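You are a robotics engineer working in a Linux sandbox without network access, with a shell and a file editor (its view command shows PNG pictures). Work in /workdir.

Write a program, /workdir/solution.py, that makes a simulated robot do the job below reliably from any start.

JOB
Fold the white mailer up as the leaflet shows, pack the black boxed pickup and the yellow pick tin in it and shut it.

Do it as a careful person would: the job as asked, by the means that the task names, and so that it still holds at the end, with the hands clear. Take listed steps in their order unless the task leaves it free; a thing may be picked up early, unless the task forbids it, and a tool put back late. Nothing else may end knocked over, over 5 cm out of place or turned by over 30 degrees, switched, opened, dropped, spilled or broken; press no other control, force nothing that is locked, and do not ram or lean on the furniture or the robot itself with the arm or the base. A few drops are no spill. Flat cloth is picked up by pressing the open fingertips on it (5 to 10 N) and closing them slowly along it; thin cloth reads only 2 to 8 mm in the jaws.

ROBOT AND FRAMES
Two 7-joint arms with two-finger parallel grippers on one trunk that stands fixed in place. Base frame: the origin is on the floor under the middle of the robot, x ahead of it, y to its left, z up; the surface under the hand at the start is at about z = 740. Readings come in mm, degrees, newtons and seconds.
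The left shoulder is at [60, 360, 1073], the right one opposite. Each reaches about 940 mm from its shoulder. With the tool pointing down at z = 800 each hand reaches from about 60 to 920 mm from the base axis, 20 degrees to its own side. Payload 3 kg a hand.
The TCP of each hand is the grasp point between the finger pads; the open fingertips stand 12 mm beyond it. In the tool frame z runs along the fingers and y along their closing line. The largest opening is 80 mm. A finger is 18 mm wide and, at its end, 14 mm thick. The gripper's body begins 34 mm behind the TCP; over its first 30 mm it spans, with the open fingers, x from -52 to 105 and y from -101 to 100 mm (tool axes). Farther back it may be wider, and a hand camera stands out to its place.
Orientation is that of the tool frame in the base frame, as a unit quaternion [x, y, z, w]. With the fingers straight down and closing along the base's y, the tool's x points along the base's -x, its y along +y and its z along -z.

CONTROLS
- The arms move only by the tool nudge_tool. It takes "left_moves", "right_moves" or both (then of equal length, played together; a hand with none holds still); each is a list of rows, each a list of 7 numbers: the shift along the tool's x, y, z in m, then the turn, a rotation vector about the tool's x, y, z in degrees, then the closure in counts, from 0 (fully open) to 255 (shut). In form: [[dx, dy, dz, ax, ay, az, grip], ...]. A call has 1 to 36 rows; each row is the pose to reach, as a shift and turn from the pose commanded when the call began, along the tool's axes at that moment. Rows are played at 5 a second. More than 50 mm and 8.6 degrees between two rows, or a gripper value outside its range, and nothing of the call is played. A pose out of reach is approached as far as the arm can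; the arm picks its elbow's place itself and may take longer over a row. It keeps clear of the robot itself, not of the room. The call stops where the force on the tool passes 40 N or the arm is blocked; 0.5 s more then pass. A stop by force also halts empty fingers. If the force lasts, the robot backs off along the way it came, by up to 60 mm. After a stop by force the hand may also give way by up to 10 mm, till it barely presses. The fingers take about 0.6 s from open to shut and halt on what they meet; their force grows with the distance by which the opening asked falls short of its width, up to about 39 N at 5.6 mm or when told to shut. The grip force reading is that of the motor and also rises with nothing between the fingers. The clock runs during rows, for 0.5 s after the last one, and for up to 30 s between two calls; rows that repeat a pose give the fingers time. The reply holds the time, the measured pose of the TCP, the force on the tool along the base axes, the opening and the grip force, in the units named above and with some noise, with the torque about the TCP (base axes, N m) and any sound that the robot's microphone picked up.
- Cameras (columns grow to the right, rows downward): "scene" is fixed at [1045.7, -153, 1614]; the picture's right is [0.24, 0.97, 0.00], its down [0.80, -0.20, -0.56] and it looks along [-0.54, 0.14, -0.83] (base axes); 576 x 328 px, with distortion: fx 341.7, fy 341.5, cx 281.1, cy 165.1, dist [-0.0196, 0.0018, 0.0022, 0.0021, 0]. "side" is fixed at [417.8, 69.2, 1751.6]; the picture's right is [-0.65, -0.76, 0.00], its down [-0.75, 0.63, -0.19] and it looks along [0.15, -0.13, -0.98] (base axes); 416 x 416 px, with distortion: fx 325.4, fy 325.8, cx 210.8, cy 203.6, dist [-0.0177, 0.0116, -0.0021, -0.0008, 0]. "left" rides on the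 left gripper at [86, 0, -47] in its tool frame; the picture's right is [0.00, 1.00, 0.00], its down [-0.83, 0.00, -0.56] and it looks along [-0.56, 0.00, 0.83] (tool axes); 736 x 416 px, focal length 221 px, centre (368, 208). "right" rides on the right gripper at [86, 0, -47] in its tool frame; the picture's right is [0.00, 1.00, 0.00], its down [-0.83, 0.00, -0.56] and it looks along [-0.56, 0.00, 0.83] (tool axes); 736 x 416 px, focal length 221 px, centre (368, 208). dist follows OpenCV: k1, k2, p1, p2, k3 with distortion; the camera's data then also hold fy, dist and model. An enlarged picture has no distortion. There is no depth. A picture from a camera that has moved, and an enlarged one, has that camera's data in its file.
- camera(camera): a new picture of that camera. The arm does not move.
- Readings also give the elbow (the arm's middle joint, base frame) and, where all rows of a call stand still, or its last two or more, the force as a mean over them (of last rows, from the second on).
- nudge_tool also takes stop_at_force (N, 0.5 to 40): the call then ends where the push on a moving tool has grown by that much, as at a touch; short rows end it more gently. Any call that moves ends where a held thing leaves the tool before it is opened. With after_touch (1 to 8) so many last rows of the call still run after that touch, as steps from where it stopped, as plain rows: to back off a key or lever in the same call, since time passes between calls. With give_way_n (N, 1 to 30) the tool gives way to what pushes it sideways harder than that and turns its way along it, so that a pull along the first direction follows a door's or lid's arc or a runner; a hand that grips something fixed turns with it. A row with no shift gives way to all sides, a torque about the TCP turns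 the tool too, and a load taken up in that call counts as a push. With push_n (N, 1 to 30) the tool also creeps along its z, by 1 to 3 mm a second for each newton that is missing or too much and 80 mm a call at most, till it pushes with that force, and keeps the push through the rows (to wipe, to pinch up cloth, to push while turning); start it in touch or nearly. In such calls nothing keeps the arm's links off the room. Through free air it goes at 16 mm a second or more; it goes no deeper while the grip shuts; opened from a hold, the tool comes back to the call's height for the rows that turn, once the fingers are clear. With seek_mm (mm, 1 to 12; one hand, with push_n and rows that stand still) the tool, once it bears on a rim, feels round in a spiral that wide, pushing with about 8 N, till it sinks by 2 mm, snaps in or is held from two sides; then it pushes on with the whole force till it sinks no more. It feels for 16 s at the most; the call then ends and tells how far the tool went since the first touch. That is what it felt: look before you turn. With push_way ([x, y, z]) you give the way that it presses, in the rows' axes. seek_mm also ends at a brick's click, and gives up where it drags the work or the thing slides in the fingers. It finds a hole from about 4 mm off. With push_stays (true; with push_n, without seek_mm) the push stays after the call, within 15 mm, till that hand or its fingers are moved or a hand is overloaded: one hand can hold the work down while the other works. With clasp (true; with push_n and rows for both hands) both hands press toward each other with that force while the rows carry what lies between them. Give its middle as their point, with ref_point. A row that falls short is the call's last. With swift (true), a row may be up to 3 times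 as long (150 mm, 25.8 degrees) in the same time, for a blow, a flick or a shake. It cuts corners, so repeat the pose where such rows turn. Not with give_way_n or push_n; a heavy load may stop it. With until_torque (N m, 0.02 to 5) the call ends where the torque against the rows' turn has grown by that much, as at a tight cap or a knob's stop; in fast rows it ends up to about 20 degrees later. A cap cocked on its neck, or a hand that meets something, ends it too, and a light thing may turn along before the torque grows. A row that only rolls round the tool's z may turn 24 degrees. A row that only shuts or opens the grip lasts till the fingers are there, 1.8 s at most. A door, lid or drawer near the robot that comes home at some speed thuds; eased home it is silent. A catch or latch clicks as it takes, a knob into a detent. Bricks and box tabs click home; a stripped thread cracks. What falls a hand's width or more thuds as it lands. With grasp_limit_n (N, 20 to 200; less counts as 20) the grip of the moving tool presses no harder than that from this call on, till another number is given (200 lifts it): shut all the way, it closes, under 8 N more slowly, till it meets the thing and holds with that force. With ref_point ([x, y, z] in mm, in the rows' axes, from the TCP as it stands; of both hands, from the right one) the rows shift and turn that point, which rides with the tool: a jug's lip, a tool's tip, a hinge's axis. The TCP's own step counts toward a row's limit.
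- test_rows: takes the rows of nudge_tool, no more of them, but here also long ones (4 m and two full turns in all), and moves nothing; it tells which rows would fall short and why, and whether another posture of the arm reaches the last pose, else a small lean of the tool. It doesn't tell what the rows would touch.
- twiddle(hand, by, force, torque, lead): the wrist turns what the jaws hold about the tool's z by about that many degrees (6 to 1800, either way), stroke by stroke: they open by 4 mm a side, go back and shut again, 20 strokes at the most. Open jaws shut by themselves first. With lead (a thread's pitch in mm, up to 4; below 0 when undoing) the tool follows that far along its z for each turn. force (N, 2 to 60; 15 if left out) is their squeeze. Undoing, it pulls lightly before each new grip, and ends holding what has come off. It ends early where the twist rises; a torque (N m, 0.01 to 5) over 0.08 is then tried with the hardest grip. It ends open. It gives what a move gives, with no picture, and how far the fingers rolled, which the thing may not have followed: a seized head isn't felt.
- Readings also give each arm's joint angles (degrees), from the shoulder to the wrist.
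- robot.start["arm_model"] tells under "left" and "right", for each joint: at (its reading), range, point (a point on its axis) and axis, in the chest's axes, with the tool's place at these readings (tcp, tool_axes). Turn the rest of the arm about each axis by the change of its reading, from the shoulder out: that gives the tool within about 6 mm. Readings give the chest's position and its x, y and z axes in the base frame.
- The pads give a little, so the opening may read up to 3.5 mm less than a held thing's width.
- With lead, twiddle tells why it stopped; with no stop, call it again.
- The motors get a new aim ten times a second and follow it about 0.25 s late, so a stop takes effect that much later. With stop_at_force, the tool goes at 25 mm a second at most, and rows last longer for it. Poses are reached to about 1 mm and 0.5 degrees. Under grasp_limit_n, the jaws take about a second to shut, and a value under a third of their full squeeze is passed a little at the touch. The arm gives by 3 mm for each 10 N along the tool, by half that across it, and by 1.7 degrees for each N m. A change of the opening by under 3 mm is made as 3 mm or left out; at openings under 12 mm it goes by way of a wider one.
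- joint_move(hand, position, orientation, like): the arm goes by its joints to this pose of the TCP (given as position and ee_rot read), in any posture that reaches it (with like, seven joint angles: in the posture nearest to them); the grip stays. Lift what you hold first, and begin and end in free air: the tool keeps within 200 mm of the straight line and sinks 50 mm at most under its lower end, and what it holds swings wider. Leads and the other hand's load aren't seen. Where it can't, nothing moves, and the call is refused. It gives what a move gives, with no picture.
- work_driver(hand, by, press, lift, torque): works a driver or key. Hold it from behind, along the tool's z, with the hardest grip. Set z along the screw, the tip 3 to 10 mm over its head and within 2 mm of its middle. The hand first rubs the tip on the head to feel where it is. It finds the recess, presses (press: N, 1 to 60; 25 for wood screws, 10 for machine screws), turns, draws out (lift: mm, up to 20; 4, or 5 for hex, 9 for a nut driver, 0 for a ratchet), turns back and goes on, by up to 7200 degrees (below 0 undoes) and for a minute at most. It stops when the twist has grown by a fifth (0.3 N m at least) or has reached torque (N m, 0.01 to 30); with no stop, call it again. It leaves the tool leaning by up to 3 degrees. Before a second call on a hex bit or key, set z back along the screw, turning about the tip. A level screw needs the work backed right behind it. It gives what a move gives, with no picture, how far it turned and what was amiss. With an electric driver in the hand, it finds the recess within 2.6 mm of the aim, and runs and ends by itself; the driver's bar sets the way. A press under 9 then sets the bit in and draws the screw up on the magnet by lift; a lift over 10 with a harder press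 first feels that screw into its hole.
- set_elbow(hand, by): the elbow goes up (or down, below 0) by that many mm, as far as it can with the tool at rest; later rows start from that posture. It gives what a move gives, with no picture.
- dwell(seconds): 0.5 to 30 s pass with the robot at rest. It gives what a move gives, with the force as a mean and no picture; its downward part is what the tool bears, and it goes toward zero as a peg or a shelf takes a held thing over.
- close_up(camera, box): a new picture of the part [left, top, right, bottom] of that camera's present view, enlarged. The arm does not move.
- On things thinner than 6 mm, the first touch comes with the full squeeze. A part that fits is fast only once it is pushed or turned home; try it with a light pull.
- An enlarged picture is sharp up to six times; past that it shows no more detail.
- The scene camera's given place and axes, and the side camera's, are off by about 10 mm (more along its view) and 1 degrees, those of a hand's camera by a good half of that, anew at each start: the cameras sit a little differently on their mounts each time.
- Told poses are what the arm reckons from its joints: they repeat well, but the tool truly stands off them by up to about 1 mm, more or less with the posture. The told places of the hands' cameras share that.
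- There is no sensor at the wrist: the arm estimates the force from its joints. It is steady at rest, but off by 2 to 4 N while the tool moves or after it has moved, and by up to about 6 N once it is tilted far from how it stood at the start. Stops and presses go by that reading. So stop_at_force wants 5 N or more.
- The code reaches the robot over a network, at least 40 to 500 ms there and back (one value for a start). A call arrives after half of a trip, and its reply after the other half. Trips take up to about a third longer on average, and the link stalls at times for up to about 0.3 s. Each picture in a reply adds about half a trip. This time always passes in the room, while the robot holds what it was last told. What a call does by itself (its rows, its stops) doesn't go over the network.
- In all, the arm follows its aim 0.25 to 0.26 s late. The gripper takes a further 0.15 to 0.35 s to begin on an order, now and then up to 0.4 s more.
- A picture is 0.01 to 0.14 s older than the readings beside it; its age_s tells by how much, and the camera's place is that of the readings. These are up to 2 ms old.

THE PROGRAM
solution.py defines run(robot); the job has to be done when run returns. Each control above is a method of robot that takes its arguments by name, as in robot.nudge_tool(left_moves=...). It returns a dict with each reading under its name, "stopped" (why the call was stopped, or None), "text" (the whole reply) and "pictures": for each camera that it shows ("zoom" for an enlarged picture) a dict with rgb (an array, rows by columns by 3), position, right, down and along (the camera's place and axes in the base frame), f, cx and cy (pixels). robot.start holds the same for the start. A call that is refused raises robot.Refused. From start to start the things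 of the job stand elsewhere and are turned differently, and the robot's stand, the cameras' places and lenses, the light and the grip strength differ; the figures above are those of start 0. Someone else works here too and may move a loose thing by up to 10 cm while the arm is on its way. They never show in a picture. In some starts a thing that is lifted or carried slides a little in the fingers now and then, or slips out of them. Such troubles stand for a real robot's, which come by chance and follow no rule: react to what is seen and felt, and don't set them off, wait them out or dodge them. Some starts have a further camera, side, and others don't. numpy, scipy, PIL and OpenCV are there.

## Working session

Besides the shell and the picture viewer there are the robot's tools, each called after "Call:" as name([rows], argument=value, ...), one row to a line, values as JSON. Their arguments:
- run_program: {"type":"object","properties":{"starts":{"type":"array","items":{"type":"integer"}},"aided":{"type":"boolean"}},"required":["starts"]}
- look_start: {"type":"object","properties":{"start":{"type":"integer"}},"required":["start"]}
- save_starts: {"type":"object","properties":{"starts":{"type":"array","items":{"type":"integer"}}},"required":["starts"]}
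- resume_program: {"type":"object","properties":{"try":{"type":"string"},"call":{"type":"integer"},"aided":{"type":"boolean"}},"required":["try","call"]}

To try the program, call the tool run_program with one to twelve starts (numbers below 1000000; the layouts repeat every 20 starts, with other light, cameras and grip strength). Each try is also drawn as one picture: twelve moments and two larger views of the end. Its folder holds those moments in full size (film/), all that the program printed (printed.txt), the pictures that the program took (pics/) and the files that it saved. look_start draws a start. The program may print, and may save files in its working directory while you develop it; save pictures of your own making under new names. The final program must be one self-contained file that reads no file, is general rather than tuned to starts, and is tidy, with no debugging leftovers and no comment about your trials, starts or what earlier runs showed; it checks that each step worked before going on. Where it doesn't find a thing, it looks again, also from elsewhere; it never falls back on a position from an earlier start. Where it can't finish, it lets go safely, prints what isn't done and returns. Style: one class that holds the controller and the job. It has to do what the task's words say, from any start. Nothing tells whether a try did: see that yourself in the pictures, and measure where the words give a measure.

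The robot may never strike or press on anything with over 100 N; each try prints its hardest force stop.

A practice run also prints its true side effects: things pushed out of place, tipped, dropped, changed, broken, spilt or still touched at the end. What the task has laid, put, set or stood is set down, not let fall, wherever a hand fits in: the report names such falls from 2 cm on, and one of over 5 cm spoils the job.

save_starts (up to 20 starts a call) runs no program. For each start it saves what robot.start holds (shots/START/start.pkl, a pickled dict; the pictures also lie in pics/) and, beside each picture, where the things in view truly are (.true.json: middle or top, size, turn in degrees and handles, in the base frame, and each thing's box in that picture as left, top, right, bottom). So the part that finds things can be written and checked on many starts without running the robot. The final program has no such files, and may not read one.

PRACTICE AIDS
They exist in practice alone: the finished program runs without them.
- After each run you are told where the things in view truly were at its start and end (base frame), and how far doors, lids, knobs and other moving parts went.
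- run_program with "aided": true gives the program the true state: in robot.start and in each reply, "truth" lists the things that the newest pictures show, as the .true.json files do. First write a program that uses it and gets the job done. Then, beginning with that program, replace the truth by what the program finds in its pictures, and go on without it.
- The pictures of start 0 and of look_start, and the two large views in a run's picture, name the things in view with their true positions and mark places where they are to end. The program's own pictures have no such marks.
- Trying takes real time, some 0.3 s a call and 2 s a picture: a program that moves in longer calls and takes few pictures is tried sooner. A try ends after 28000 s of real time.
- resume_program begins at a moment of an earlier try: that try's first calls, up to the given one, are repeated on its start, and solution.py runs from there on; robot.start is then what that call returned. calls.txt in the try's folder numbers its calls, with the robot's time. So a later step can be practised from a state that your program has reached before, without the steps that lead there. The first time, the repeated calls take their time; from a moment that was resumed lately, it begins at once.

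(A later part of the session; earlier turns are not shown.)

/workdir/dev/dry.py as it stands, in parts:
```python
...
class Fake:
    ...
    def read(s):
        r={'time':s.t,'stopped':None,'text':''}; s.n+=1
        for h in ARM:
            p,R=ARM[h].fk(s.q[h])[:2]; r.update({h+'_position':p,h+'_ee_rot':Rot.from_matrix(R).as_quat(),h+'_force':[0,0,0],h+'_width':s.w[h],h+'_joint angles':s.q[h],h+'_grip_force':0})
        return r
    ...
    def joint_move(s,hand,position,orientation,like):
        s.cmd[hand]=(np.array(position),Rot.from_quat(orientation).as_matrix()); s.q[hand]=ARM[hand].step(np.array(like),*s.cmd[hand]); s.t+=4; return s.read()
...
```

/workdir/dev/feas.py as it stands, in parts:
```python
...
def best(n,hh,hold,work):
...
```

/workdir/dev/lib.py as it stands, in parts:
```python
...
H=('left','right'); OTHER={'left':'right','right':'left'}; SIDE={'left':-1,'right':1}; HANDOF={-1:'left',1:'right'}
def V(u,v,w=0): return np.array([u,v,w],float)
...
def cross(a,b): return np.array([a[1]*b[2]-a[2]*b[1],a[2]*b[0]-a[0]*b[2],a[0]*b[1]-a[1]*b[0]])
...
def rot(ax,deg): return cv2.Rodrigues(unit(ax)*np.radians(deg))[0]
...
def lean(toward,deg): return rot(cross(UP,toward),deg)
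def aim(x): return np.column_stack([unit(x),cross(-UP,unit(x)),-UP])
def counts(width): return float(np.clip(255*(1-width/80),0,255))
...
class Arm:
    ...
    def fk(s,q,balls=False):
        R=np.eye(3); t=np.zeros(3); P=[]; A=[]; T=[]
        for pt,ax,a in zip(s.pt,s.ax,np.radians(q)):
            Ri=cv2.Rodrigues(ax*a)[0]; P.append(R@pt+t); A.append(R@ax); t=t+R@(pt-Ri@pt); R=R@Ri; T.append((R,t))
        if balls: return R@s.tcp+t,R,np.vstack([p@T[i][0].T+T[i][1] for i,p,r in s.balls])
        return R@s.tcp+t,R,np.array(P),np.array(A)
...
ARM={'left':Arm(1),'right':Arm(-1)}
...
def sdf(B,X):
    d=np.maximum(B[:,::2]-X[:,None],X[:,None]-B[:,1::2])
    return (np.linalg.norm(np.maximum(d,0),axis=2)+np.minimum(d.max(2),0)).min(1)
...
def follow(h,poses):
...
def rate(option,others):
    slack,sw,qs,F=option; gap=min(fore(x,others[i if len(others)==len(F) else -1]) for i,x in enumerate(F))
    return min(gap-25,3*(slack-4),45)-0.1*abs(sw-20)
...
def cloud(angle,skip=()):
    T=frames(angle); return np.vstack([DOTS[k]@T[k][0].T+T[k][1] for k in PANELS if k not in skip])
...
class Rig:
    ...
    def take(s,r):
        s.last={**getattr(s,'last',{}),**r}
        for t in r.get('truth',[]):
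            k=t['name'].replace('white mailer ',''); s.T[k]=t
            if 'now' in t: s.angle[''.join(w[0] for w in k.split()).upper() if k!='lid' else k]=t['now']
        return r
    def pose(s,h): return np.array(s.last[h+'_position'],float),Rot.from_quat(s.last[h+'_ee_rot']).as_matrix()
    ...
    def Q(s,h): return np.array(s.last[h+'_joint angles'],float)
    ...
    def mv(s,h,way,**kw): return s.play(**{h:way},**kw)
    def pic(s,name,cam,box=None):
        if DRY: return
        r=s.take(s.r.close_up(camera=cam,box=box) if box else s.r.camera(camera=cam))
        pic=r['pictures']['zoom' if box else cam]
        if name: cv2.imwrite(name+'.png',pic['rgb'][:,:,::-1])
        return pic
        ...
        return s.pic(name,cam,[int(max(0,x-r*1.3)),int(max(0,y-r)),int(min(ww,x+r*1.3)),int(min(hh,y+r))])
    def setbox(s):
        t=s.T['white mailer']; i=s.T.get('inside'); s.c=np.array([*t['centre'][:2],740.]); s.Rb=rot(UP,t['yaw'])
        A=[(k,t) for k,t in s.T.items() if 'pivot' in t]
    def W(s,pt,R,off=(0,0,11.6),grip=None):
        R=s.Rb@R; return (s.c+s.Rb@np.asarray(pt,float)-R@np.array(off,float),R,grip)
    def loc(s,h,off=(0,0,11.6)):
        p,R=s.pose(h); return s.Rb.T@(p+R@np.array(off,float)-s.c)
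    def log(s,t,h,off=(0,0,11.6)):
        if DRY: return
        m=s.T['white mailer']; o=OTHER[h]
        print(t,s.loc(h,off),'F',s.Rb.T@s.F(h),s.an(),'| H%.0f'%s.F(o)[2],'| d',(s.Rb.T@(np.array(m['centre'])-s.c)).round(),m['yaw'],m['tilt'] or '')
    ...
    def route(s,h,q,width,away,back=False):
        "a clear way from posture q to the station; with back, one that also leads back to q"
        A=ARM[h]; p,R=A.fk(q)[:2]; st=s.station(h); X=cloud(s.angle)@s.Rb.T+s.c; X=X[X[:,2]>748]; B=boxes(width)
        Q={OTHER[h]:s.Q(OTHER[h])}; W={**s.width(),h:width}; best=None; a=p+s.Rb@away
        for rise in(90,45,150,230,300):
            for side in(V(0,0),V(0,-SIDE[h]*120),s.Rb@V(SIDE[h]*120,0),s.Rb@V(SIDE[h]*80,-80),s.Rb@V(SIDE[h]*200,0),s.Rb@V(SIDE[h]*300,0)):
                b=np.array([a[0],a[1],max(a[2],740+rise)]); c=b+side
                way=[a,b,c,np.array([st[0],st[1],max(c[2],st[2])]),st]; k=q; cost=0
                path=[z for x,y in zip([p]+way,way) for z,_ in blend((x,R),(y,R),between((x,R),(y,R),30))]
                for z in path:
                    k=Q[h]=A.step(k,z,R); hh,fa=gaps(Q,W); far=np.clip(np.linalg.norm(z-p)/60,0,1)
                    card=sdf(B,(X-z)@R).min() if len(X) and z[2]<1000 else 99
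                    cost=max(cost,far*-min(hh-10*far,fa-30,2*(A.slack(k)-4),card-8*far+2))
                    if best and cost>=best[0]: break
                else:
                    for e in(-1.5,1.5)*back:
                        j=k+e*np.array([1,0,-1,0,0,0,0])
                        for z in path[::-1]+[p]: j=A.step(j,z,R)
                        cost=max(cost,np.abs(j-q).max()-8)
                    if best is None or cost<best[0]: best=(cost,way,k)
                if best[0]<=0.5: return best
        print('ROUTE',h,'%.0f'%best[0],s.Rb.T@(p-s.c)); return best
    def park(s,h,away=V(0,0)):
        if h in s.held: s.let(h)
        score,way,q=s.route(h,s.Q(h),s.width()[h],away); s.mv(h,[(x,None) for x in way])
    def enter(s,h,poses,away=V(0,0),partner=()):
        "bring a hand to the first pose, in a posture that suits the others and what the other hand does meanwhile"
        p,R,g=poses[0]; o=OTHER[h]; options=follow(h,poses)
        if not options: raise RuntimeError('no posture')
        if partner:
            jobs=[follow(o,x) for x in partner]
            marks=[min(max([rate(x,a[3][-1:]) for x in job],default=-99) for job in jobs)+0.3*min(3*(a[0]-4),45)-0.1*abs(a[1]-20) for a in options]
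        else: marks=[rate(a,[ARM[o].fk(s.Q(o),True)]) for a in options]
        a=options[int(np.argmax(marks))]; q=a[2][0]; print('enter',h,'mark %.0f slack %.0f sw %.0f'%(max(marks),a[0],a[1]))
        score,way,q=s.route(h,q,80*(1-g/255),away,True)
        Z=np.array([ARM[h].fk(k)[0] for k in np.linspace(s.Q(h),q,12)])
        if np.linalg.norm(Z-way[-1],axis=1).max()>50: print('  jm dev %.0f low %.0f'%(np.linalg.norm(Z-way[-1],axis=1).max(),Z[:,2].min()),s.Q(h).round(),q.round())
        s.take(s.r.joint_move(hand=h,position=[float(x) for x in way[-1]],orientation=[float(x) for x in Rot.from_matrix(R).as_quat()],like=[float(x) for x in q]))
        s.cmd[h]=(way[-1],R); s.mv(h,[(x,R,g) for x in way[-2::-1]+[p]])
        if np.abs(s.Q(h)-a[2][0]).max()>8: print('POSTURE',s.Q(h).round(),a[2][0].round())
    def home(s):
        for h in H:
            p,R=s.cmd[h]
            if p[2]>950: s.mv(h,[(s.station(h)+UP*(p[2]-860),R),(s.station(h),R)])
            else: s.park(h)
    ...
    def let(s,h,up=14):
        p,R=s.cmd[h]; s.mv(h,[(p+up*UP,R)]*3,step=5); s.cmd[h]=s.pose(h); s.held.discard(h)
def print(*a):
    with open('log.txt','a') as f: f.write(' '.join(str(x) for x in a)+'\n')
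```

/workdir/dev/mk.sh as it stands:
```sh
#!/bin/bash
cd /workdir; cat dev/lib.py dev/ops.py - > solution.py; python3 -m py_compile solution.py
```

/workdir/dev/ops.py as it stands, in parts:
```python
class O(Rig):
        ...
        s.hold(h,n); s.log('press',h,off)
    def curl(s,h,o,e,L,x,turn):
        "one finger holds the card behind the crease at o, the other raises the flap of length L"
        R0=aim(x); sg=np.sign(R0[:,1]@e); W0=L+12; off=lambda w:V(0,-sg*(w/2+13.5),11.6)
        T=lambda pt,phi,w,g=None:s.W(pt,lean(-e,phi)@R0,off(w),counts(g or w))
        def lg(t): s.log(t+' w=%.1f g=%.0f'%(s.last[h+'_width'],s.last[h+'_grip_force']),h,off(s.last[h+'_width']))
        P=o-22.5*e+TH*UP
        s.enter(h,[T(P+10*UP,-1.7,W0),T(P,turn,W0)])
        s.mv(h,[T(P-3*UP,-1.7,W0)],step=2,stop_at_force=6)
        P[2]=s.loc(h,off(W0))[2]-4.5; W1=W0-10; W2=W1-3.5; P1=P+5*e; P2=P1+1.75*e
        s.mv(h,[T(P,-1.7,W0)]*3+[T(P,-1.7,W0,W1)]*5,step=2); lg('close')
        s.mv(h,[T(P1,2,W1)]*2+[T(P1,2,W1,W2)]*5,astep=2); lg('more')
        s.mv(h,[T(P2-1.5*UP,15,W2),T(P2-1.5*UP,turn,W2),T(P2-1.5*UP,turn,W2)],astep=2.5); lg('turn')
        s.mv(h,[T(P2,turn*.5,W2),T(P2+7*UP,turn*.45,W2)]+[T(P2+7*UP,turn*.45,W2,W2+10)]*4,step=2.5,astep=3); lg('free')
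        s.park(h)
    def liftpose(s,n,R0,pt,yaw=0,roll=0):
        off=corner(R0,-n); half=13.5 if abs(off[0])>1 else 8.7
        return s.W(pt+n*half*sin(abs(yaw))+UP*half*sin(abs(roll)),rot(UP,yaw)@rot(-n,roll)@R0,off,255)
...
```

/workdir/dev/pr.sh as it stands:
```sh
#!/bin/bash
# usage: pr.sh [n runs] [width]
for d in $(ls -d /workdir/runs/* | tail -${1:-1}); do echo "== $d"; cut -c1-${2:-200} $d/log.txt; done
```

View /tmp/p.png

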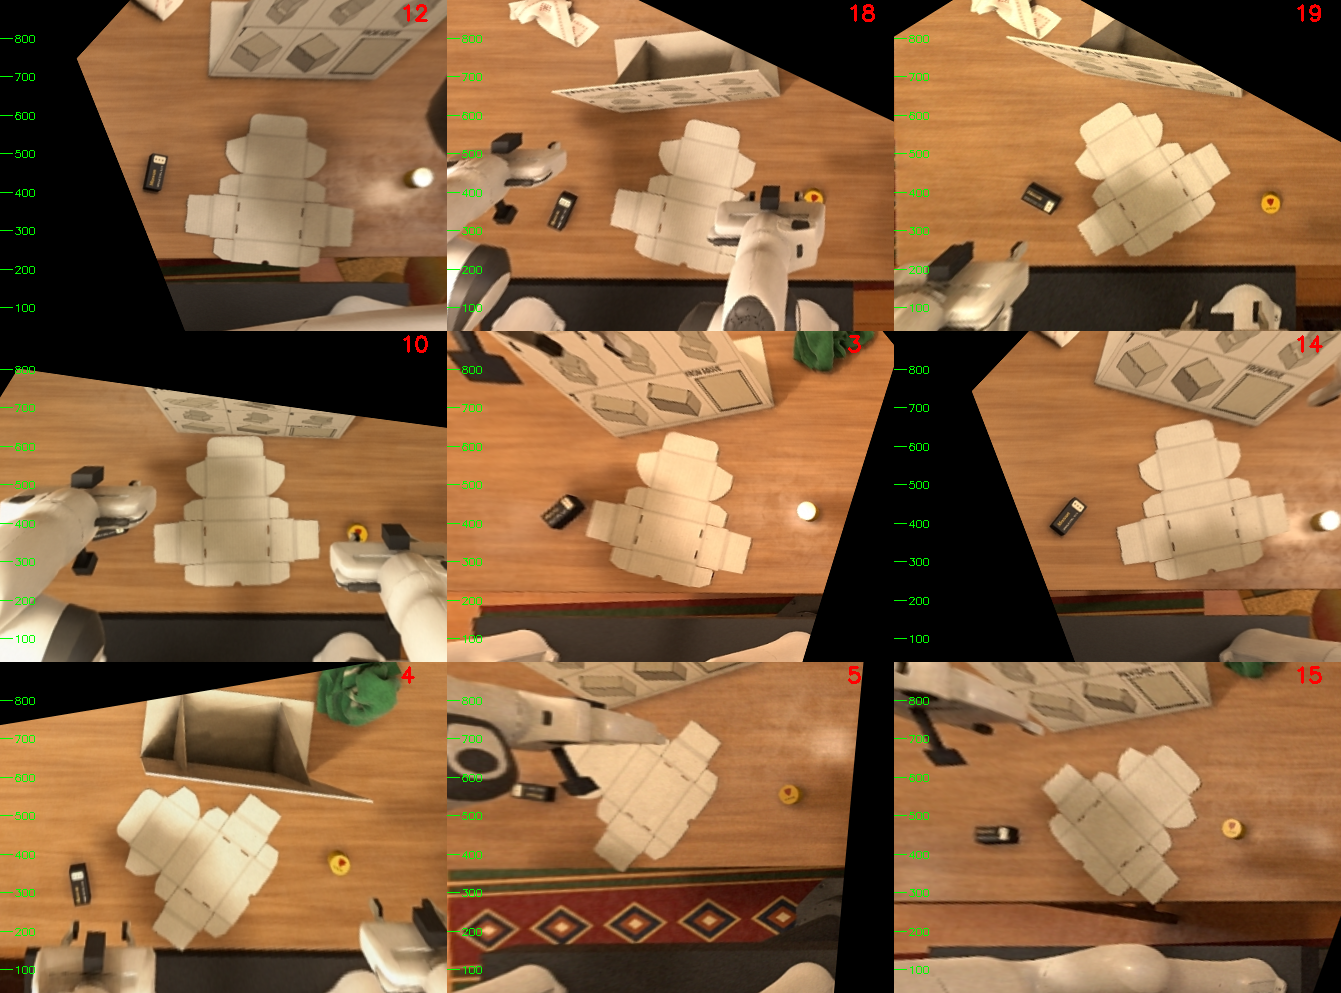

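```bash
cd /workdir && python3 - <<'E'
import re
s=open('dev/ops.py').read()
a=s.index('    def curl('); b=s.index('    def liftpose')
new='''    def things(s):
        return [(np.array([*s.T[k]['centre'][:2],740.]),rot(UP,s.T[k]['yaw']),np.array(d)) for k,d in(('black boxed pickup',[[-44,44,-20,20,-9,9.]]),('yellow pick tin',[[-23,23,-23,23,-9,9.]])) if k in s.T]
    def drag(s,h,way,n=6):
        "slide the blank through poses (middle, turn)"
        R0=aim(V(0,1)); P=[(c+UP*(TH+11.6),Rb@R0,counts(70)) for c,Rb in way]
        s.enter(h,[(P[0][0]+10*UP,*P[0][1:])]+P[1:])
        s.mv(h,[(P[0][0]-3*UP,*P[0][1:])],step=2,stop_at_force=5)
        dz=(s.pose(h)[0][2]-P[0][0][2])*UP
        s.mv(h,[(p+dz,R,g) for p,R,g in P[1:]+P[-1:]],step=7,astep=2,push_n=n)
        s.c,s.Rb=way[-1]; s.log('drag',h); s.let(h)
    def square(s,h,dx=0):
        X=cloud({}); yaw0=np.degrees(np.arctan2(s.Rb[1,0],s.Rb[0,0])); near=(X@s.Rb.T)[:,0].min()+s.c[0]; far=(X@s.Rb.T)[:,0].max()+s.c[0]; best=None
        for y in np.arange(-200,121,10.):
            for bend in(1,0.5,2):
                way=[]; gap=[]
                for t in np.linspace(0,1,7):
                    R=rot(UP,yaw0+(-90-yaw0)*t); Y=X@R.T
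                    c=V(min(near+dx*t-Y[:,0].min(),far+max(dx,0)*t-Y[:,0].max()),s.c[1]+(y-s.c[1])*t**bend,740); way.append((c,R))
                    gap.append(min([sdf(B,(Y+c-p)@Q).min() for p,Q,B in s.things()],default=99))
                mark=min(min(gap[1:])+30,gap[-1],60)-0.1*abs(y+20)-0.02*abs(y-s.c[1])-abs(bend-1)
                if best is None or mark>best[0]: best=(mark,way,gap)
        print('square',best[1][-1][0],np.array(best[2]).round(),'near %.0f far %.0f'%(near,far))
        s.drag(h,best[1])
    def curl(s,h,o,e,L,x,turn,shift=0):
        "one finger holds the card behind the crease at o, the other raises the flap of length L"
        R0=aim(x); sg=np.sign(R0[:,1]@e); W0=L+14; off=lambda w:V(0,-sg*(w/2+13.5),11.6)
        T=lambda pt,phi,w,g=None:s.W(pt,lean(-e,phi)@R0,off(w),counts(g or w))
        def lg(t):
            w=s.last[h+'_width']; s.log(t+' w=%.1f g=%.0f z2=%.1f'%(w,s.last[h+'_grip_force'],s.loc(h,V(0,sg*w/2,11.6))[2]),h,off(w))
        P=o-(22.5+shift)*e+TH*UP
        s.enter(h,[T(P+10*UP,0,W0),T(P,turn,W0)])
        s.mv(h,[T(P-3*UP,0,W0)],step=2,stop_at_force=5); lg('touch')
        P[2]=s.loc(h,off(W0))[2]; W1=W0-12; W2=W1-3.5; P1=P+6*e; P2=P1+1.75*e
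        s.mv(h,[T(P-1*UP,-1.5,W0)]*2+[T(P-1*UP,-1.5,W0,W1)]*5,step=2); lg('close')
        s.mv(h,[T(P1-4.5*UP,-1,W1)]*3,step=2); lg('press')
        s.mv(h,[T(P1-4.5*UP,-1,W1,W2)]*5,astep=2); lg('more')
        s.mv(h,[T(P2-6*UP,15,W2),T(P2-6*UP,turn,W2),T(P2-6*UP,turn,W2)],astep=2.5); lg('turn')
        s.mv(h,[T(P2-4.5*UP,turn*.5,W2),T(P2+3*UP,turn*.45,W2)]+[T(P2+3*UP,turn*.45,W2,W2+10)]*4,step=2.5,astep=3); lg('free')
        s.park(h)
'''
open('dev/ops.py','w').write(s[:a]+new+s[b:])
E
sh dev/mk.sh <<'E'
def run(robot):
    b=O(robot); b.setbox(); b.home()
    b.square('right'); b.park('right'); b.pic(None,'scene'); b.setbox()
    b.curl('right',V(30,-54),V(0,-1),58.5,V(1,0),27); b.pic(None,'scene'); b.setbox()
    b.curl('left',V(0,217),V(0,1),53,V(-1,0),30); b.pic(None,'scene'); b.setbox()
    for h in H: g=SIDE[h]; b.curl(h,V(147.3*g,0),V(g,0),63.4,V(0,-1),33); b.pic(None,'scene'); b.setbox()
E
cat dev/dry.py; N=999 python3 dev/dry.py 2>&1 | grep -v "^enter\|jm dev" | cut -c1-150 | head -70
```

```text
"fake robot: python3 dev/dry.py [starts]; runs solution.py kinematically"
import sys,os,pickle,json,glob,numpy as np
os.chdir('/workdir'); G={}; exec(open('solution.py').read(),G); G['DRY']=True; Rot=G['Rot']; ARM=G['ARM']
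class Fake:
    dry=True
    def __init__(s,n):
        d=pickle.load(open(f'shots/{n}/start.pkl','rb')); s.q={h:np.array(d[h+'_joint angles']) for h in ARM}; s.w={h:80 for h in ARM}; s.t=0; s.n=0
        s.cmd={h:ARM[h].fk(s.q[h])[:2] for h in ARM}
        s.start={**s.read(),'truth':[t for f in glob.glob(f'shots/{n}/pics/*.true.json') for t in json.load(open(f))['things']]}
    def read(s):
        r={'time':s.t,'stopped':None,'text':''}; s.n+=1
        for h in ARM:
            p,R=ARM[h].fk(s.q[h])[:2]; r.update({h+'_position':p,h+'_ee_rot':Rot.from_matrix(R).as_quat(),h+'_force':[0,0,0],h+'_width':s.w[h],h+'_joint angles':s.q[h],h+'_grip_force':0})
        return r
    def nudge_tool(s,**kw):
        for h in ARM:
            p0,R0=s.cmd[h]
            for r in kw.get(h+'_moves',[]):
                s.cmd[h]=(p0+R0@np.array(r[:3])*1000,R0@Rot.from_rotvec(r[3:6],degrees=True).as_matrix()); s.q[h]=ARM[h].step(s.q[h],*s.cmd[h]); s.w[h]=80*(1-r[6]/255); s.t+=.2
        s.t+=.7; return s.read()
    def joint_move(s,hand,position,orientation,like):
        s.cmd[hand]=(np.array(position),Rot.from_quat(orientation).as_matrix()); s.q[hand]=ARM[hand].step(np.array(like),*s.cmd[hand]); s.t+=4; return s.read()
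    def dwell(s,seconds): return s.read()
for n in map(int,sys.argv[1:] or range(20)):
    out=[]; G['print']=lambda *a:out.append(' '.join(str(x) for x in a)); f=Fake(n); G['run'](f)
    print(n,'t=%.0f calls=%d'%(f.t,f.n),*['\n   '+x[:150] for x in out[:int(os.environ.get('N',8))]],len(out))
0 t=119 calls=45 
   square [459.1 -20.  740. ] [ 30.  48.  70.  92. 107.  99.  94.] near 347 far 761 
   enter right mark 45 slack 45 sw 17 
   enter right mark 45 slack 44 sw 21 
   enter left mark 45 slack 46 sw 23 
   enter left mark 43 slack 22 sw 4 
   enter right mark 45 slack 56 sw 18 6
1 t=120 calls=45 
   square [399.3   0.  740. ] [36. 39. 45. 55. 67. 77. 61.] near 287 far 678 
   enter right mark 45 slack 40 sw 16 
   enter right mark 45 slack 42 sw 20 
   enter left mark 45 slack 38 sw 20 
   enter left mark 45 slack 19 sw 24 
   enter right mark 45 slack 35 sw 22 7
Traceback (most recent call last):
  File "/workdir/dev/dry.py", line 25, in <module>
    out=[]; G['print']=lambda *a:out.append(' '.join(str(x) for x in a)); f=Fake(n); G['run'](f)
                                                                                     ~~~~~~~~^^^
  File "<string>", line 399, in run
  File "<string>", line 319, in curl
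  File "<string>", line 257, in enter
RuntimeError: no posture
```

```bash
cd /workdir && python3 - <<'E'
s=open('dev/dry.py').read()
s=s.replace("f=Fake(n); G['run'](f)","f=Fake(n)\n    try: G['run'](f)\n    except RuntimeError as e: out.append('FAIL %s'%e)\n    if 'Q' in os.environ: out=[x for x in out if x.split()[0].isupper() or 'mark -' in x or x.startswith(os.environ['Q'])]")
open('dev/dry.py','w').write(s)
E
Q=square N=999 python3 dev/dry.py 2>&1 | cut -c1-150; N=99 python3 dev/dry.py 2
```

```text
0 t=119 calls=45 
   square [459.1 -20.  740. ] [ 30.  48.  70.  92. 107.  99.  94.] near 347 far 761 1
1 t=120 calls=45 
   square [399.3   0.  740. ] [36. 39. 45. 55. 67. 77. 61.] near 287 far 678 1
2 t=48 calls=18 
   square [449.6 -40.  740. ] [80. 73. 68. 66. 69. 68. 65.] near 337 far 749 
   FAIL no posture 2
3 t=120 calls=45 
   square [357.5 -50.  740. ] [20. 32. 36. 39. 44. 51. 59.] near 245 far 650 1
4 t=122 calls=45 
   square [292.7 -20.  740. ] [ 98. 108.  71.  56.  60.  54.  73.] near 180 far 595 
   ROUTE right 3 [-0.  -0.  24.3] 
   TIGHT hands 125 forearm 144 joints 2 ('right', array([ 0. ,  0. , 24.3])) 3
5 t=122 calls=45 
   square [482.7 -20.  740. ] [36. 48. 69. 94. 93. 88. 82.] near 370 far 785 
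   ROUTE right 4 [-0.  -0.  24.3] 
   TIGHT hands 110 forearm 143 joints 2 ('right', array([ 0. ,  0. , 24.3])) 3
6 t=119 calls=45 
   square [418.5 -20.  740. ] [54. 57. 63. 73. 82. 89. 95.] near 306 far 717 1
7 t=121 calls=45 
   square [416.6 -90.  740. ] [41. 59. 76. 93. 95. 78. 61.] near 304 far 703 
   TIGHT hands 200 forearm 200 joints -2 ('left', array([ -0. , 241.7,   6.2])) 2
8 t=118 calls=45 
   square [387.3 -80.  740. ] [60. 60. 60. 61. 61. 61. 61.] near 275 far 666 1
9 t=47 calls=18 
   square [533.1 -20.  740. ] [45. 62. 78. 93. 99. 83. 67.] near 421 far 826 
   FAIL no posture 2
10 t=118 calls=45 
   square [362.1 -60.  740. ] [68. 67. 66. 66. 65. 64. 64.] near 250 far 636 1
11 t=120 calls=45 
   square [377.5 -60.  740. ] [32. 39. 45. 51. 56. 61. 65.] near 265 far 670 1
12 t=119 calls=45 
   square [ 317.7 -110.   740. ] [80. 75. 71. 67. 64. 61. 60.] near 205 far 599 
   ROUTE right 43 [ 30.  -81.3  24.3] 
   TIGHT hands 200 forearm 200 joints -0 ('right', array([ 30. , -81.2,  24.3])) 
   POSTURE [ 35.  16.  -6. 165. -80.  -1.  27.] [-18.  22.  43. 164. -91.  15.  31.] 
   ROUTE right 24 [177.2   0.1  24.4] 
   TIGHT hands 200 forearm 200 joints -4 ('right', array([177. ,  -0. ,  24.3])) 
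   POSTURE [  12.   17.  -19.  163. -102.   -6.  101.] [ 42.  22. -46. 167. -82. -16.  85.] 
   TIGHT hands 200 forearm 200 joints 1 ('right', array([177.3,  -0. ,   9. ])) 
   TIGHT hands 200 forearm 200 joints 1 ('right', array([177.2,  -0. ,   6. ])) 
   TIGHT hands 200 forearm 200 joints 1 ('right', array([177.2,  -0. ,   6. ])) 
   ROUTE right 1 [172.5   0.   25.3] 
   TIGHT hands 200 forearm 200 joints 3 ('right', array([282.7, 180.5, 120. ])) 12
13 t=120 calls=45 
   square [352.4 -20.  740. ] [38. 37. 41. 48. 56. 62. 64.] near 240 far 652 1
14 t=119 calls=45 
   square [ 367.5 -190.   740. ] [54. 61. 67. 74. 72. 66. 61.] near 255 far 657 1
15 t=126 calls=45 
   square [384.4 -20.  740. ] [84. 82. 53. 48. 51. 61. 63.] near 272 far 686 1
16 t=120 calls=45 
   square [ 371.1 -140.   740. ] [33. 38. 41. 45. 48. 52. 52.] near 259 far 659 1
17 t=119 calls=45 
   square [410.5 -60.  740. ] [32. 47. 48. 45. 46. 51. 61.] near 298 far 709 
   POSTURE [-12.  22.  29. 154. -60.  12.  94.] [-23.  26.  39. 153. -68.  17. 100.] 2
18 t=121 calls=45 
   square [310. -30. 740.] [92. 94. 87. 80. 73. 68. 64.] near 198 far 601 
   ROUTE right 23 [177.   -0.   24.3] 
   TIGHT hands 200 forearm 200 joints -12 ('right', array([177. ,   0. ,  24.3])) 
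   POSTURE [ 11.  16.  30. 171.  57.  -9.  -4.] [ 43.  18. -33. 167. -80. -10. 103.] 
   TIGHT hands 200 forearm 200 joints 3 ('right', array([177. ,   0. ,  11.3])) 
   TIGHT hands 200 forearm 200 joints 3 ('right', array([177.3,  -0. ,   8.9])) 
   ROUTE right 1 [172.6  -0.   25.3] 7
19 t=120 calls=45 
   square [ 322.8 -130.   740. ] [73. 64. 56. 50. 46. 46. 52.] near 210 far 621 1
2 t=48 calls=18 
   square [449.6 -40.  740. ] [80. 73. 68. 66. 69. 68. 65.] near 337 far 749 
   enter right mark 45 slack 45 sw 23 
   enter right mark 45 slack 36 sw 18 
   FAIL no posture 4
```

```bash
cd /workdir && python3 - <<'E'
s=open('dev/lib.py').read()
a=s.index('    def enter('); b=s.index('    def home')
new='''    def enter(s,h,poses,**kw): return s.choose([(h,poses)],**kw)
    def choose(s,ways,away=V(0,0),partner=()):
        "bring a hand to the first pose of one of the ways, in a posture that suits the rest and what the other hand does meanwhile"
        options=[]; jobs={}
        for i,(h,poses) in enumerate(ways):
            o=OTHER[h]
            if partner and o not in jobs: jobs[o]=[follow(o,x) for x in partner]
            for a in follow(h,poses):
                if partner: mark=min(max([rate(x,a[3][-1:]) for x in job],default=-99) for job in jobs[o])+0.3*min(3*(a[0]-4),45)-0.1*abs(a[1]-20)
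                else: mark=rate(a,[ARM[o].fk(s.Q(o),True)])
                options.append((mark-0.01*abs(poses[0][0][1]+200*SIDE[h]),i,a))
        if not options: raise RuntimeError('no posture')
        best=None
        for mark,i,a in sorted(options,key=lambda x:-x[0])[:6]:
            if best and mark<best[0]: break
            h,poses=ways[i]; cost,way,q=s.route(h,a[2][0],80*(1-poses[0][2]/255),away,True)
            if best is None or mark-3*cost>best[0]: best=(mark-3*cost,i,a,way,q)
        mark,i,a,way,q=best; h,poses=ways[i]; p,R,g=poses[0]; print('enter',i,h,'mark %.0f slack %.0f sw %.0f'%(mark,a[0],a[1]))
        s.take(s.r.joint_move(hand=h,position=[float(x) for x in way[-1]],orientation=[float(x) for x in Rot.from_matrix(R).as_quat()],like=[float(x) for x in q]))
        s.cmd[h]=(way[-1],R); s.mv(h,[(x,R,g) for x in way[-2::-1]+[p]])
        if np.abs(s.Q(h)-a[2][0]).max()>8: print('POSTURE',s.Q(h).round(),a[2][0].round())
        return i
'''
s=s[:a]+new+s[b:]
s=s.replace("for side in(V(0,0),V(0,-SIDE[h]*120),","for side in(V(0,0),V(0,-SIDE[h]*120),V(max(0,st[0]-a[0]),0),")
s=s.replace("        print('ROUTE',h,'%.0f'%best[0],s.Rb.T@(p-s.c)); return best","        if not back: print('ROUTE',h,'%.0f'%best[0],s.Rb.T@(p-s.c))\n        return best")
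open('dev/lib.py','w').write(s)
s=open('dev/ops.py').read()
s=s.replace('''    def drag(s,h,way,n=6):''','''    def drag(s,way,n=6):''')
s=s.replace('''        R0=aim(V(0,1)); P=[(c+UP*(TH+11.6),Rb@R0,counts(70)) for c,Rb in way]
        s.enter(h,[(P[0][0]+10*UP,*P[0][1:])]+P[1:])
''','''        ways=[(h,[(c+UP*(TH+11.6+10*(i==0)),Rb@aim(x),counts(70)) for i,(c,Rb) in enumerate(way)]) for h in H for x in(V(0,1),V(0,-1))]
        h,P=ways[s.choose(ways)]; P[0]=(P[0][0]-10*UP,*P[0][1:])
''')
s=s.replace("s.log('drag',h); s.let(h)","s.log('drag',h); s.let(h); s.park(h)").replace("def square(s,h,dx=0)","def square(s,dx=0)").replace("s.drag(h,best[1])","s.drag(best[1])")
s=s.replace('''    def curl(s,h,o,e,L,x,turn,shift=0):''','''    def curl(s,o,e,L,turn,shift=0):''')
s=s.replace('''        R0=aim(x); sg=np.sign(R0[:,1]@e); W0=L+14; off=lambda w:V(0,-sg*(w/2+13.5),11.6)
        T=lambda pt,phi,w,g=None:s.W(pt,lean(-e,phi)@R0,off(w),counts(g or w))
''','''        W0=L+14; off=lambda w:V(0,-sg*(w/2+13.5),11.6)
        T=lambda pt,phi,w,g=None:s.W(pt,lean(-e,phi)@aim(sg*cross(UP,e)),off(w),counts(g or w))
''')
s=s.replace('''        s.enter(h,[T(P+10*UP,0,W0),T(P,turn,W0)])
''','''        ways=[]
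        for sg in(1,-1): ways+=[(h,[T(P+10*UP,0,W0),T(P,turn,W0)]) for h in H]
        i=s.choose(ways); h=H[i%2]; sg=(1,-1)[i//2]
''')
open('dev/ops.py','w').write(s)
E
python3 -c "
exec(open('dev/lib.py').read())
import builtins
e=V(0,-1); builtins.print(aim(cross(UP,e))[:,1]@e)"
sh dev/mk.sh <<'E'
def run(robot):
    b=O(robot); b.setbox(); b.home()
    b.square(); b.pic(None,'scene'); b.setbox()
    b.curl(V(30,-54),V(0,-1),58.5,27); b.pic(None,'scene'); b.setbox()
    b.curl(V(0,217),V(0,1),53,30); b.pic(None,'scene'); b.setbox()
    for h in H: g=SIDE[h]; b.curl(V(147.3*g,0),V(g,0),63.4,33); b.pic(None,'scene'); b.setbox()
E
sed -i "s/    def setbox(s):/    def setbox(s):\n        if DRY and hasattr(s,'c'): return/" dev/lib.py; sed -n '/^def run/,$p' solution.py > /tmp/run.py; sh dev/mk.sh < /tmp/run.py; time Q=xx N=999 python3 dev/dry.py 2>&1 | cut -c1-150
```

```text
1.0
0 t=121 calls=45 0
1 t=120 calls=45 0
2 t=121 calls=45 0
3 t=119 calls=45 0
4 t=122 calls=45 
   POSTURE [  6.  26.  42. 155. -74.  18.  28.] [ -3.  30.  49. 155. -79.  23.  30.] 1
5 t=123 calls=45 0
6 t=120 calls=45 0
7 t=121 calls=45 
   POSTURE [-29.  23.  30. 153. -60.  13.  59.] [-39.  26.  39. 152. -68.  17.  64.] 1
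8 t=118 calls=45 0
9 t=120 calls=45 0
10 t=118 calls=45 0
11 t=119 calls=45 0
12 t=120 calls=45 0
13 t=121 calls=45 
   POSTURE [ 12.  24.  31. 152. -60.  14.  10.] [  2.  27.  40. 151. -67.  18.  15.] 1
14 t=119 calls=45 0
15 t=122 calls=45 0
16 t=120 calls=45 0
17 t=120 calls=45 
   POSTURE [-25.  24.  32. 153. -61.  14.  64.] [-34.  27.  39. 152. -68.  18.  69.] 1
18 t=119 calls=45 
   POSTURE [-31.  31.  52. 157. -83.  24.  99.] [-39.  38.  58. 157. -87.  31. 100.] 1
19 t=122 calls=45 0
real	0m53.499s
user	0m53.184s
sys	0m0.102s
```

Call:
run_program(starts=[8,19], aided=true)

```text
start 8: the program crashed; ended at 37 s after 16 calls; force stops 2, the hardest at 40 N; side effects: none; picture: runs/054_start8/film.png
truly, at the start (base frame, mm): white mailer middle [393.0, -78.0, 741.0], turned -94.0 degrees; black boxed pickup middle [467.0, 215.0, 749.0], turned 5.0 degrees; white mailer inside top [397.0, -78.0, 743.0], turned -94.0 degrees; yellow pick tin middle [498.0, -447.0, 748.0], turned -68.0 degrees; white mailer left back ear middle [482.0, 25.0, 741.0], turned to 0.0 degrees (shut 90.0, open 0.0); white mailer left inner wall middle [405.0, 105.0, 741.0], turned to 0.0 degrees (shut 90.0, open 0.0); white mailer right inner wall middle [380.0, -261.0, 741.0], turned to 0.0 degrees (shut 90.0, open 0.0); white mailer left wall top middle [403.0, 73.0, 741.0], turned to 0.0 degrees (shut 90.0, open 0.0); white mailer right back ear middle [467.0, -192.0, 741.0], turned to 0.0 degrees (shut 90.0, open 0.0); white mailer left lid wing middle [565.0, 9.0, 741.0], turned to 0.0 degrees (shut 90.0, open 0.0); white mailer left outer wall middle [401.0, 40.0, 741.0], turned to -0.0 degrees (shut 90.0, open 0.0); white mailer right wall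 top middle [382.0, -229.0, 741.0], turned to 0.0 degrees (shut 90.0, open 0.0); white mailer right lid wing middle [552.0, -188.0, 741.0], turned to 0.0 degrees (shut 90.0, open 0.0); white mailer right outer wall middle [385.0, -196.0, 741.0], turned to -0.0 degrees (shut 90.0, open 0.0); white mailer left front ear middle [318.0, 36.0, 741.0], turned to -0.0 degrees (shut 90.0, open 0.0); white mailer back wall middle [476.0, -84.0, 741.0], turned to -0.0 degrees (shut 90.0, open 0.0)
truly, at the end (base frame, mm): white mailer middle [395.0, -79.0, 742.0], turned -93.0 degrees; black boxed pickup middle [467.0, 215.0, 749.0], turned 5.0 degrees; white mailer inside top [399.0, -79.0, 743.0], turned -93.0 degrees; yellow pick tin middle [498.0, -447.0, 748.0], turned -68.0 degrees; white mailer front wall middle [312.0, -74.0, 742.0], turned to 0.4 degrees (shut 90.0, open 0.0); white mailer right front ear middle [307.0, -183.0, 742.0], turned to 0.0 degrees (shut 90.0, open 0.0); white mailer right outer wall middle [388.0, -197.0, 742.0], turned to 0.0 degrees (shut 90.0, open 0.0); white mailer left front ear middle [319.0, 34.0, 742.0], turned to 0.0 degrees (shut 90.0, open 0.0); white mailer right wall top middle [386.0, -229.0, 742.0], turned to -0.0 degrees (shut 90.0, open 0.0); white mailer left outer wall middle [401.0, 39.0, 742.0], turned to 0.0 degrees (shut 90.0, open 0.0); white mailer back wall middle [478.0, -83.0, 742.0], turned to -0.1 degrees (shut 90.0, open 0.0); white mailer right inner wall middle [385.0, -262.0, 742.0], turned to -0.0 degrees (shut 90.0, open 0.0); white mailer right back ear middle [471.0, -192.0, 742.0], turned to 0.0 degrees (shut 90.0, open 0.0); white mailer left wall top middle [403.0, 72.0, 742.0], turned to -0.0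 degrees (shut 90.0, open 0.0); white mailer left inner wall middle [405.0, 104.0, 742.0], turned to -0.0 degrees (shut 90.0, open 0.0); white mailer left back ear middle [483.0, 25.0, 742.0], turned to 0.0 degrees (shut 90.0, open 0.0)
truly, parts that move: white mailer left back ear turns from 90 (shut) to 0 (open) degrees: 0 at the start, 0 to 0 on the way, 0 at the end; white mailer left inner wall turns from 90 (shut) to 0 (open) degrees: 0 at the start, 0 to 0 on the way, -0 at the end; white mailer right inner wall turns from 90 (shut) to 0 (open) degrees: 0 at the start, 0 to 0 on the way, -0 at the end; white mailer left wall top turns from 90 (shut) to 0 (open) degrees: 0 at the start, 0 to 0 on the way, -0 at the end; white mailer right back ear turns from 90 (shut) to 0 (open) degrees: 0 at the start, 0 to 0 on the way, 0 at the end; white mailer left lid wing turns from 90 (shut) to 0 (open) degrees: 0 at the start, 0 to 0 on the way, 0 at the end; white mailer left outer wall turns from 90 (shut) to 0 (open) degrees: -0 at the start, -0 to -0 on the way, 0 at the end; white mailer right wall top turns from 90 (shut) to 0 (open) degrees: 0 at the start, 0 to 0 on the way, -0 at the end
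Traceback (most recent call last):
  File "solution.py", line 409, in run
    b.curl(V(30,-54),V(0,-1),58.5,27); b.pic(None,'scene'); b.setbox()
    ~~~~~~^^^^^^^^^^^^^^^^^^^^^^^^^^^
  File "solution.py", line 336, in curl
    s.mv(h,[T(P2-6*UP,15,W2),T(P2-6*UP,turn,W2),T(P2-6*UP,turn,W2)],astep=2.5); lg('turn')
    ~~~~^^^^^^^^^^^^^^^^^^^^^^^^^^^^^^^^^^^^^^^^^^^^^^^^^^^^^^^^^^^^^^^^^^^^^^
  File "solution.py", line 205, in mv
    def mv(s,h,way,**kw): return s.play(**{h:way},**kw)
                                 ~~~~~~^^^^^^^^^^^^^^^^
  File "solution.py", line 201, in play
    if not kw.get('stop_at_force'): raise RuntimeError('stop')
                                    ^^^^^^^^^^^^^^^^^^^^^^^^^^
RuntimeError: stop

start 19: the program ran to its end; ended at 137 s after 49 calls; force stops 0; side effects: none; picture: runs/054_start19/film.png
truly, at the start (base frame, mm): white mailer middle [363.0, -113.0, 741.0], turned -58.0 degrees; black boxed pickup middle [371.0, 181.0, 749.0], turned -119.0 degrees; white mailer inside top [366.0, -111.0, 743.0], turned -58.0 degrees; yellow pick tin middle [359.0, -425.0, 748.0], turned -86.0 degrees; white mailer left lid wing middle [452.0, 58.0, 741.0], turned to 0.0 degrees (shut 90.0, open 0.0); white mailer lid middle [503.0, -26.0, 741.0], turned to -0.0 degrees (shut 90.0, open 0.0); white mailer tuck flap middle [570.0, 15.0, 741.0], turned to -0.0 degrees (shut 90.0, open 0.0); white mailer left back ear middle [375.0, 22.0, 741.0], turned to 0.0 degrees (shut 90.0, open 0.0); white mailer back wall middle [434.0, -69.0, 741.0], turned to -0.0 degrees (shut 90.0, open 0.0); white mailer right lid wing middle [556.0, -110.0, 741.0], turned to 0.0 degrees (shut 90.0, open 0.0); white mailer left outer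 wall middle [300.0, -13.0, 741.0], turned to -0.0 degrees (shut 90.0, open 0.0); white mailer right inner wall middle [459.0, -269.0, 741.0], turned to 0.0 degrees (shut 90.0, open 0.0); white mailer left wall top middle [283.0, 15.0, 741.0], turned to 0.0 degrees (shut 90.0, open 0.0); white mailer right wall top middle [442.0, -242.0, 741.0], turned to 0.0 degrees (shut 90.0, open 0.0); white mailer left inner wall middle [266.0, 42.0, 741.0], turned to 0.0 degrees (shut 90.0, open 0.0); white mailer right front ear middle [350.0, -249.0, 741.0], turned to -0.0 degrees (shut 90.0, open 0.0)
truly, at the end (base frame, mm): white mailer middle [343.0, -121.0, 742.0], turned -63.0 degrees; black boxed pickup middle [371.0, 181.0, 749.0], turned -119.0 degrees; white mailer inside top [347.0, -119.0, 743.0], turned -63.0 degrees; yellow pick tin middle [359.0, -425.0, 748.0], turned -86.0 degrees; white mailer left lid wing middle [447.0, 42.0, 742.0], turned to 0.0 degrees (shut 90.0, open 0.0); white mailer right inner wall middle [425.0, -284.0, 743.0], turned to 2.6 degrees (shut 90.0, open 0.0); white mailer right wall top middle [411.0, -256.0, 742.0], turned to 0.3 degrees (shut 90.0, open 0.0); white mailer tuck flap middle [561.0, -11.0, 742.0], turned to 0.3 degrees (shut 90.0, open 0.0); white mailer left back ear middle [368.0, 13.0, 742.0], turned to 0.0 degrees (shut 90.0, open 0.0); white mailer right outer wall middle [396.0, -226.0, 742.0], turned to -0.0 degrees (shut 90.0, open 0.0); white mailer lid middle [491.0, -47.0, 742.0], turned to 0.0 degrees (shut 90.0, open 0.0); white mailer right front ear middle [319.0, -255.0, 742.0], turned to 0.0 degrees (shut 90.0, open 0.0); white mailer right back ear middle [465.0, -181.0, 742.0], turned to 0.0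 degrees (shut 90.0, open 0.0); white mailer left inner wall middle [261.0, 43.0, 743.0], turned to -0.5 degrees (shut 90.0, open 0.0); white mailer back wall middle [418.0, -83.0, 742.0], turned to -0.0 degrees (shut 90.0, open 0.0); white mailer left wall top middle [276.0, 14.0, 742.0], turned to 3.2 degrees (shut 90.0, open 0.0)
truly, parts that move: white mailer left lid wing turns from 90 (shut) to 0 (open) degrees: 0 at the start, 0 to 0 on the way, 0 at the end; white mailer lid turns from 90 (shut) to 0 (open) degrees: -0 at the start, -0 to -0 on the way, 0 at the end; white mailer tuck flap turns from 90 (shut) to 0 (open) degrees: -0 at the start, -0 to 0.3 on the way, 0.3 at the end; white mailer left back ear turns from 90 (shut) to 0 (open) degrees: 0 at the start, 0 to 0 on the way, 0 at the end; white mailer back wall turns from 90 (shut) to 0 (open) degrees: -0 at the start, -0 to -0 on the way, -0 at the end; white mailer right lid wing turns from 90 (shut) to 0 (open) degrees: 0 at the start, 0 to 0 on the way, 0 at the end; white mailer left outer wall turns from 90 (shut) to 0 (open) degrees: -0 at the start, -0 to -0 on the way, -0 at the end; white mailer right inner wall turns from 90 (shut) to 0 (open) degrees: 0 at the start, -0.5 to 2.6 on the way, 2.6 at the end
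```

```bash
cd /workdir && sh dev/pr.sh 2 170
```

```text
== /workdir/runs/054_start19
square [ 322.8 -130.   740. ] [73. 64. 56. 50. 46. 46. 52.] near 210 far 621
enter 2 right mark 44 slack 19 sw 15
drag [0.2 1.2 3.7] F [0.6 2.5 8.3]  | H-1 | d [-9. 20.  1.] -63.0 
enter 2 left mark 41 slack 48 sw 17
touch w=71.9 g=0 z2=3.6 [ 30.7 -31.5   3.8] F [-0.1 -0.9  0.7]  | H1 | d [0. 0. 2.] -63.0 
close w=60.3 g=1 z2=1.8 [ 29.4 -37.5   4. ] F [0.2 1.6 2. ]  | H1 | d [0. 2. 2.] -63.0 
press w=60.3 g=1 z2=1.8 [ 29.4 -37.5   3.8] F [-1.8  0.1  7.6]  | H1 | d [0. 2. 2.] -63.0 
more w=57.6 g=2 z2=2.1 [ 29.2 -39.2   3.9] F [-1.6  0.2  9.2]  | H1 | d [-1.  3.  2.] -63.0 
turn w=56.3 g=0 z2=33.5 [ 29.9 -39.3   2.5] F [-2.4 -2.3 13.5]  | H1 | d [0. 2. 1.] -63.0 
free w=67.3 g=0 z2=22.2 [ 29.3 -34.8   5.3] F [-0.7 -2.5 -0.5]  | H1 | d [-1.  3.  2.] -63.0 
enter 0 left mark 43 slack 54 sw 19
touch w=67.3 g=0 z2=3.5 [  0.9 194.8   3.7] F [-0.5 -1.2  0.6]  | H1 | d [0. 0. 2.] -63.0 
close w=55.7 g=1 z2=2.1 [ -1.  199.2   3.9] F [ 0.3 -0.8  2.5]  | H1 | d [-0. -2.  2.] -63.0 
press w=55.7 g=1 z2=2.2 [ -0.9 199.1   3.8] F [-2.9 -2.3  8.6]  | H1 | d [-0. -2.  2.] -63.0 
more w=52.1 g=1 z2=2.1 [ -1.1 201.5   3.6] F [-4.  -1.2 12.5]  | H1 | d [-0. -3.  2.] -63.0 
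turn w=50.8 g=0 z2=34.5 [ -0.2 201.7   2.7] F [-6.1 -1.3  9. ]  | H0 | d [ 1. -3.  2.] -63.0 
free w=61.6 g=0 z2=22.8 [ -1.3 197.2   5.1] F [-1.  -0.5  0.6]  | H1 | d [ 0. -4.  2.] -63.0 
enter 2 left mark 43 slack 24 sw 24
touch w=77.7 g=0 z2=3.5 [-124.8    0.4    3.7] F [-1.2  1.5  0.1]  | H1 | d [0. 0. 2.] -63.0 
close w=65.6 g=0 z2=1.4 [-130.5   -0.5    3.8] F [-0.6 -1.2  2.4]  | H1 | d [1. 0. 2.] -63.0 
press w=65.6 g=0 z2=1.3 [-130.5   -0.4    3.6] F [-3.4  0.8 12.2]  | H1 | d [1. 0. 2.] -63.0 
more w=64.7 g=10 z2=1.7 [-131.    -0.5    3.6] F [-3.2 -0.2 10.9] LWT=0.6 | H1 | d [1. 0. 2.] -63.0 
turn w=60.7 g=0 z2=42.1 [-130.5   -0.9    2.6] F [-1.   0.1 12. ] LIW=-0.5 LWT=3.2 | H1 | d [ 2. -0.  2.] -63.0 
free w=71.7 g=0 z2=27.3 [-127.8   -0.4    5.2] F [ 1.6 -0.1  0.1] LIW=-0.5 LWT=3.2 | H1 | d [1. 0. 2.] -63.0 
enter 1 right mark 44 slack 22 sw 17
touch w=77.0 g=0 z2=3.9 [124.8   0.1   3.9] F [ 0.2 -0.   2.4] LIW=-0.5 LWT=3.2 | H-2 | d [0. 0. 1.] -63.0 
close w=66.4 g=2 z2=1.3 [130.5  -0.2   3.9] F [ 0.8 -0.9  5. ] LIW=-0.5 LWT=3.2 | H1 | d [-2.  1.  2.] -63.0 
press w=66.4 g=2 z2=1.2 [130.4  -0.1   3.7] F [ 1.  -3.1 15.8] LIW=-0.5 LWT=3.2 | H1 | d [-2.  1.  2.] -63.0 
more w=64.5 g=10 z2=1.3 [132.1  -0.1   3.7] F [ 3.  -3.  16.6] LIW=-0.5 LWT=3.2 RIW=-0.5 RWT=0.5 | H1 | d [-2.  1.  2.] -63.0 
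turn w=60.3 g=0 z2=41.7 [131.6   0.4   2.6] F [ 0.4 -3.1 14.9] LIW=-0.5 LWT=3.2 RIW=2.6 | H0 | d [-2.  1.  1.] -63.0 
free w=71.5 g=0 z2=27.4 [128.1  -0.2   5.2] F [-0.9  0.1  0.2] LIW=-0.5 LWT=3.2 RIW=2.6 | H1 | d [-1.  0.  2.] -63.0 
== /workdir/runs/054_start8
square [387.3 -80.  740. ] [60. 60. 60. 61. 61. 61. 61.] near 275 far 666
enter 2 right mark 43 slack 31 sw 15
STOP stopped in row 7 (right hand): the force on the tool passed its limit at 40 N (the readings are from after the
drag [-0.4 -0.1  3.4] F [-0.1 -0.4  5.6]  | H-1 | d [-2.  3.  1.] -93.0 
enter 1 right mark 44 slack 20 sw 15
touch w=73.1 g=0 z2=3.4 [ 29.9 -31.2   3.6] F [-1.1  0.4  1.8]  | H-1 | d [0. 0. 2.] -93.0 
close w=60.1 g=0 z2=1.4 [ 30.2 -37.6   3.6] F [0.6 1.  4.5]  | H-1 | d [-0.  3.  2.] -93.0 
press w=60.1 g=0 z2=1.3 [ 30.2 -37.5   3.3] F [ 2.3 -1.1 13.4]  | H-1 | d [-0.  3.  2.] -93.0 
more w=59.8 g=8 z2=1.1 [ 30.3 -37.5   3.4] F [ 2.3 -0.6 13.4]  | H-1 | d [-0.  3.  2.] -93.0 
STOP stopped in row 2 (right hand): the force on the tool passed its limit at 40 N (the readings are from after the
```

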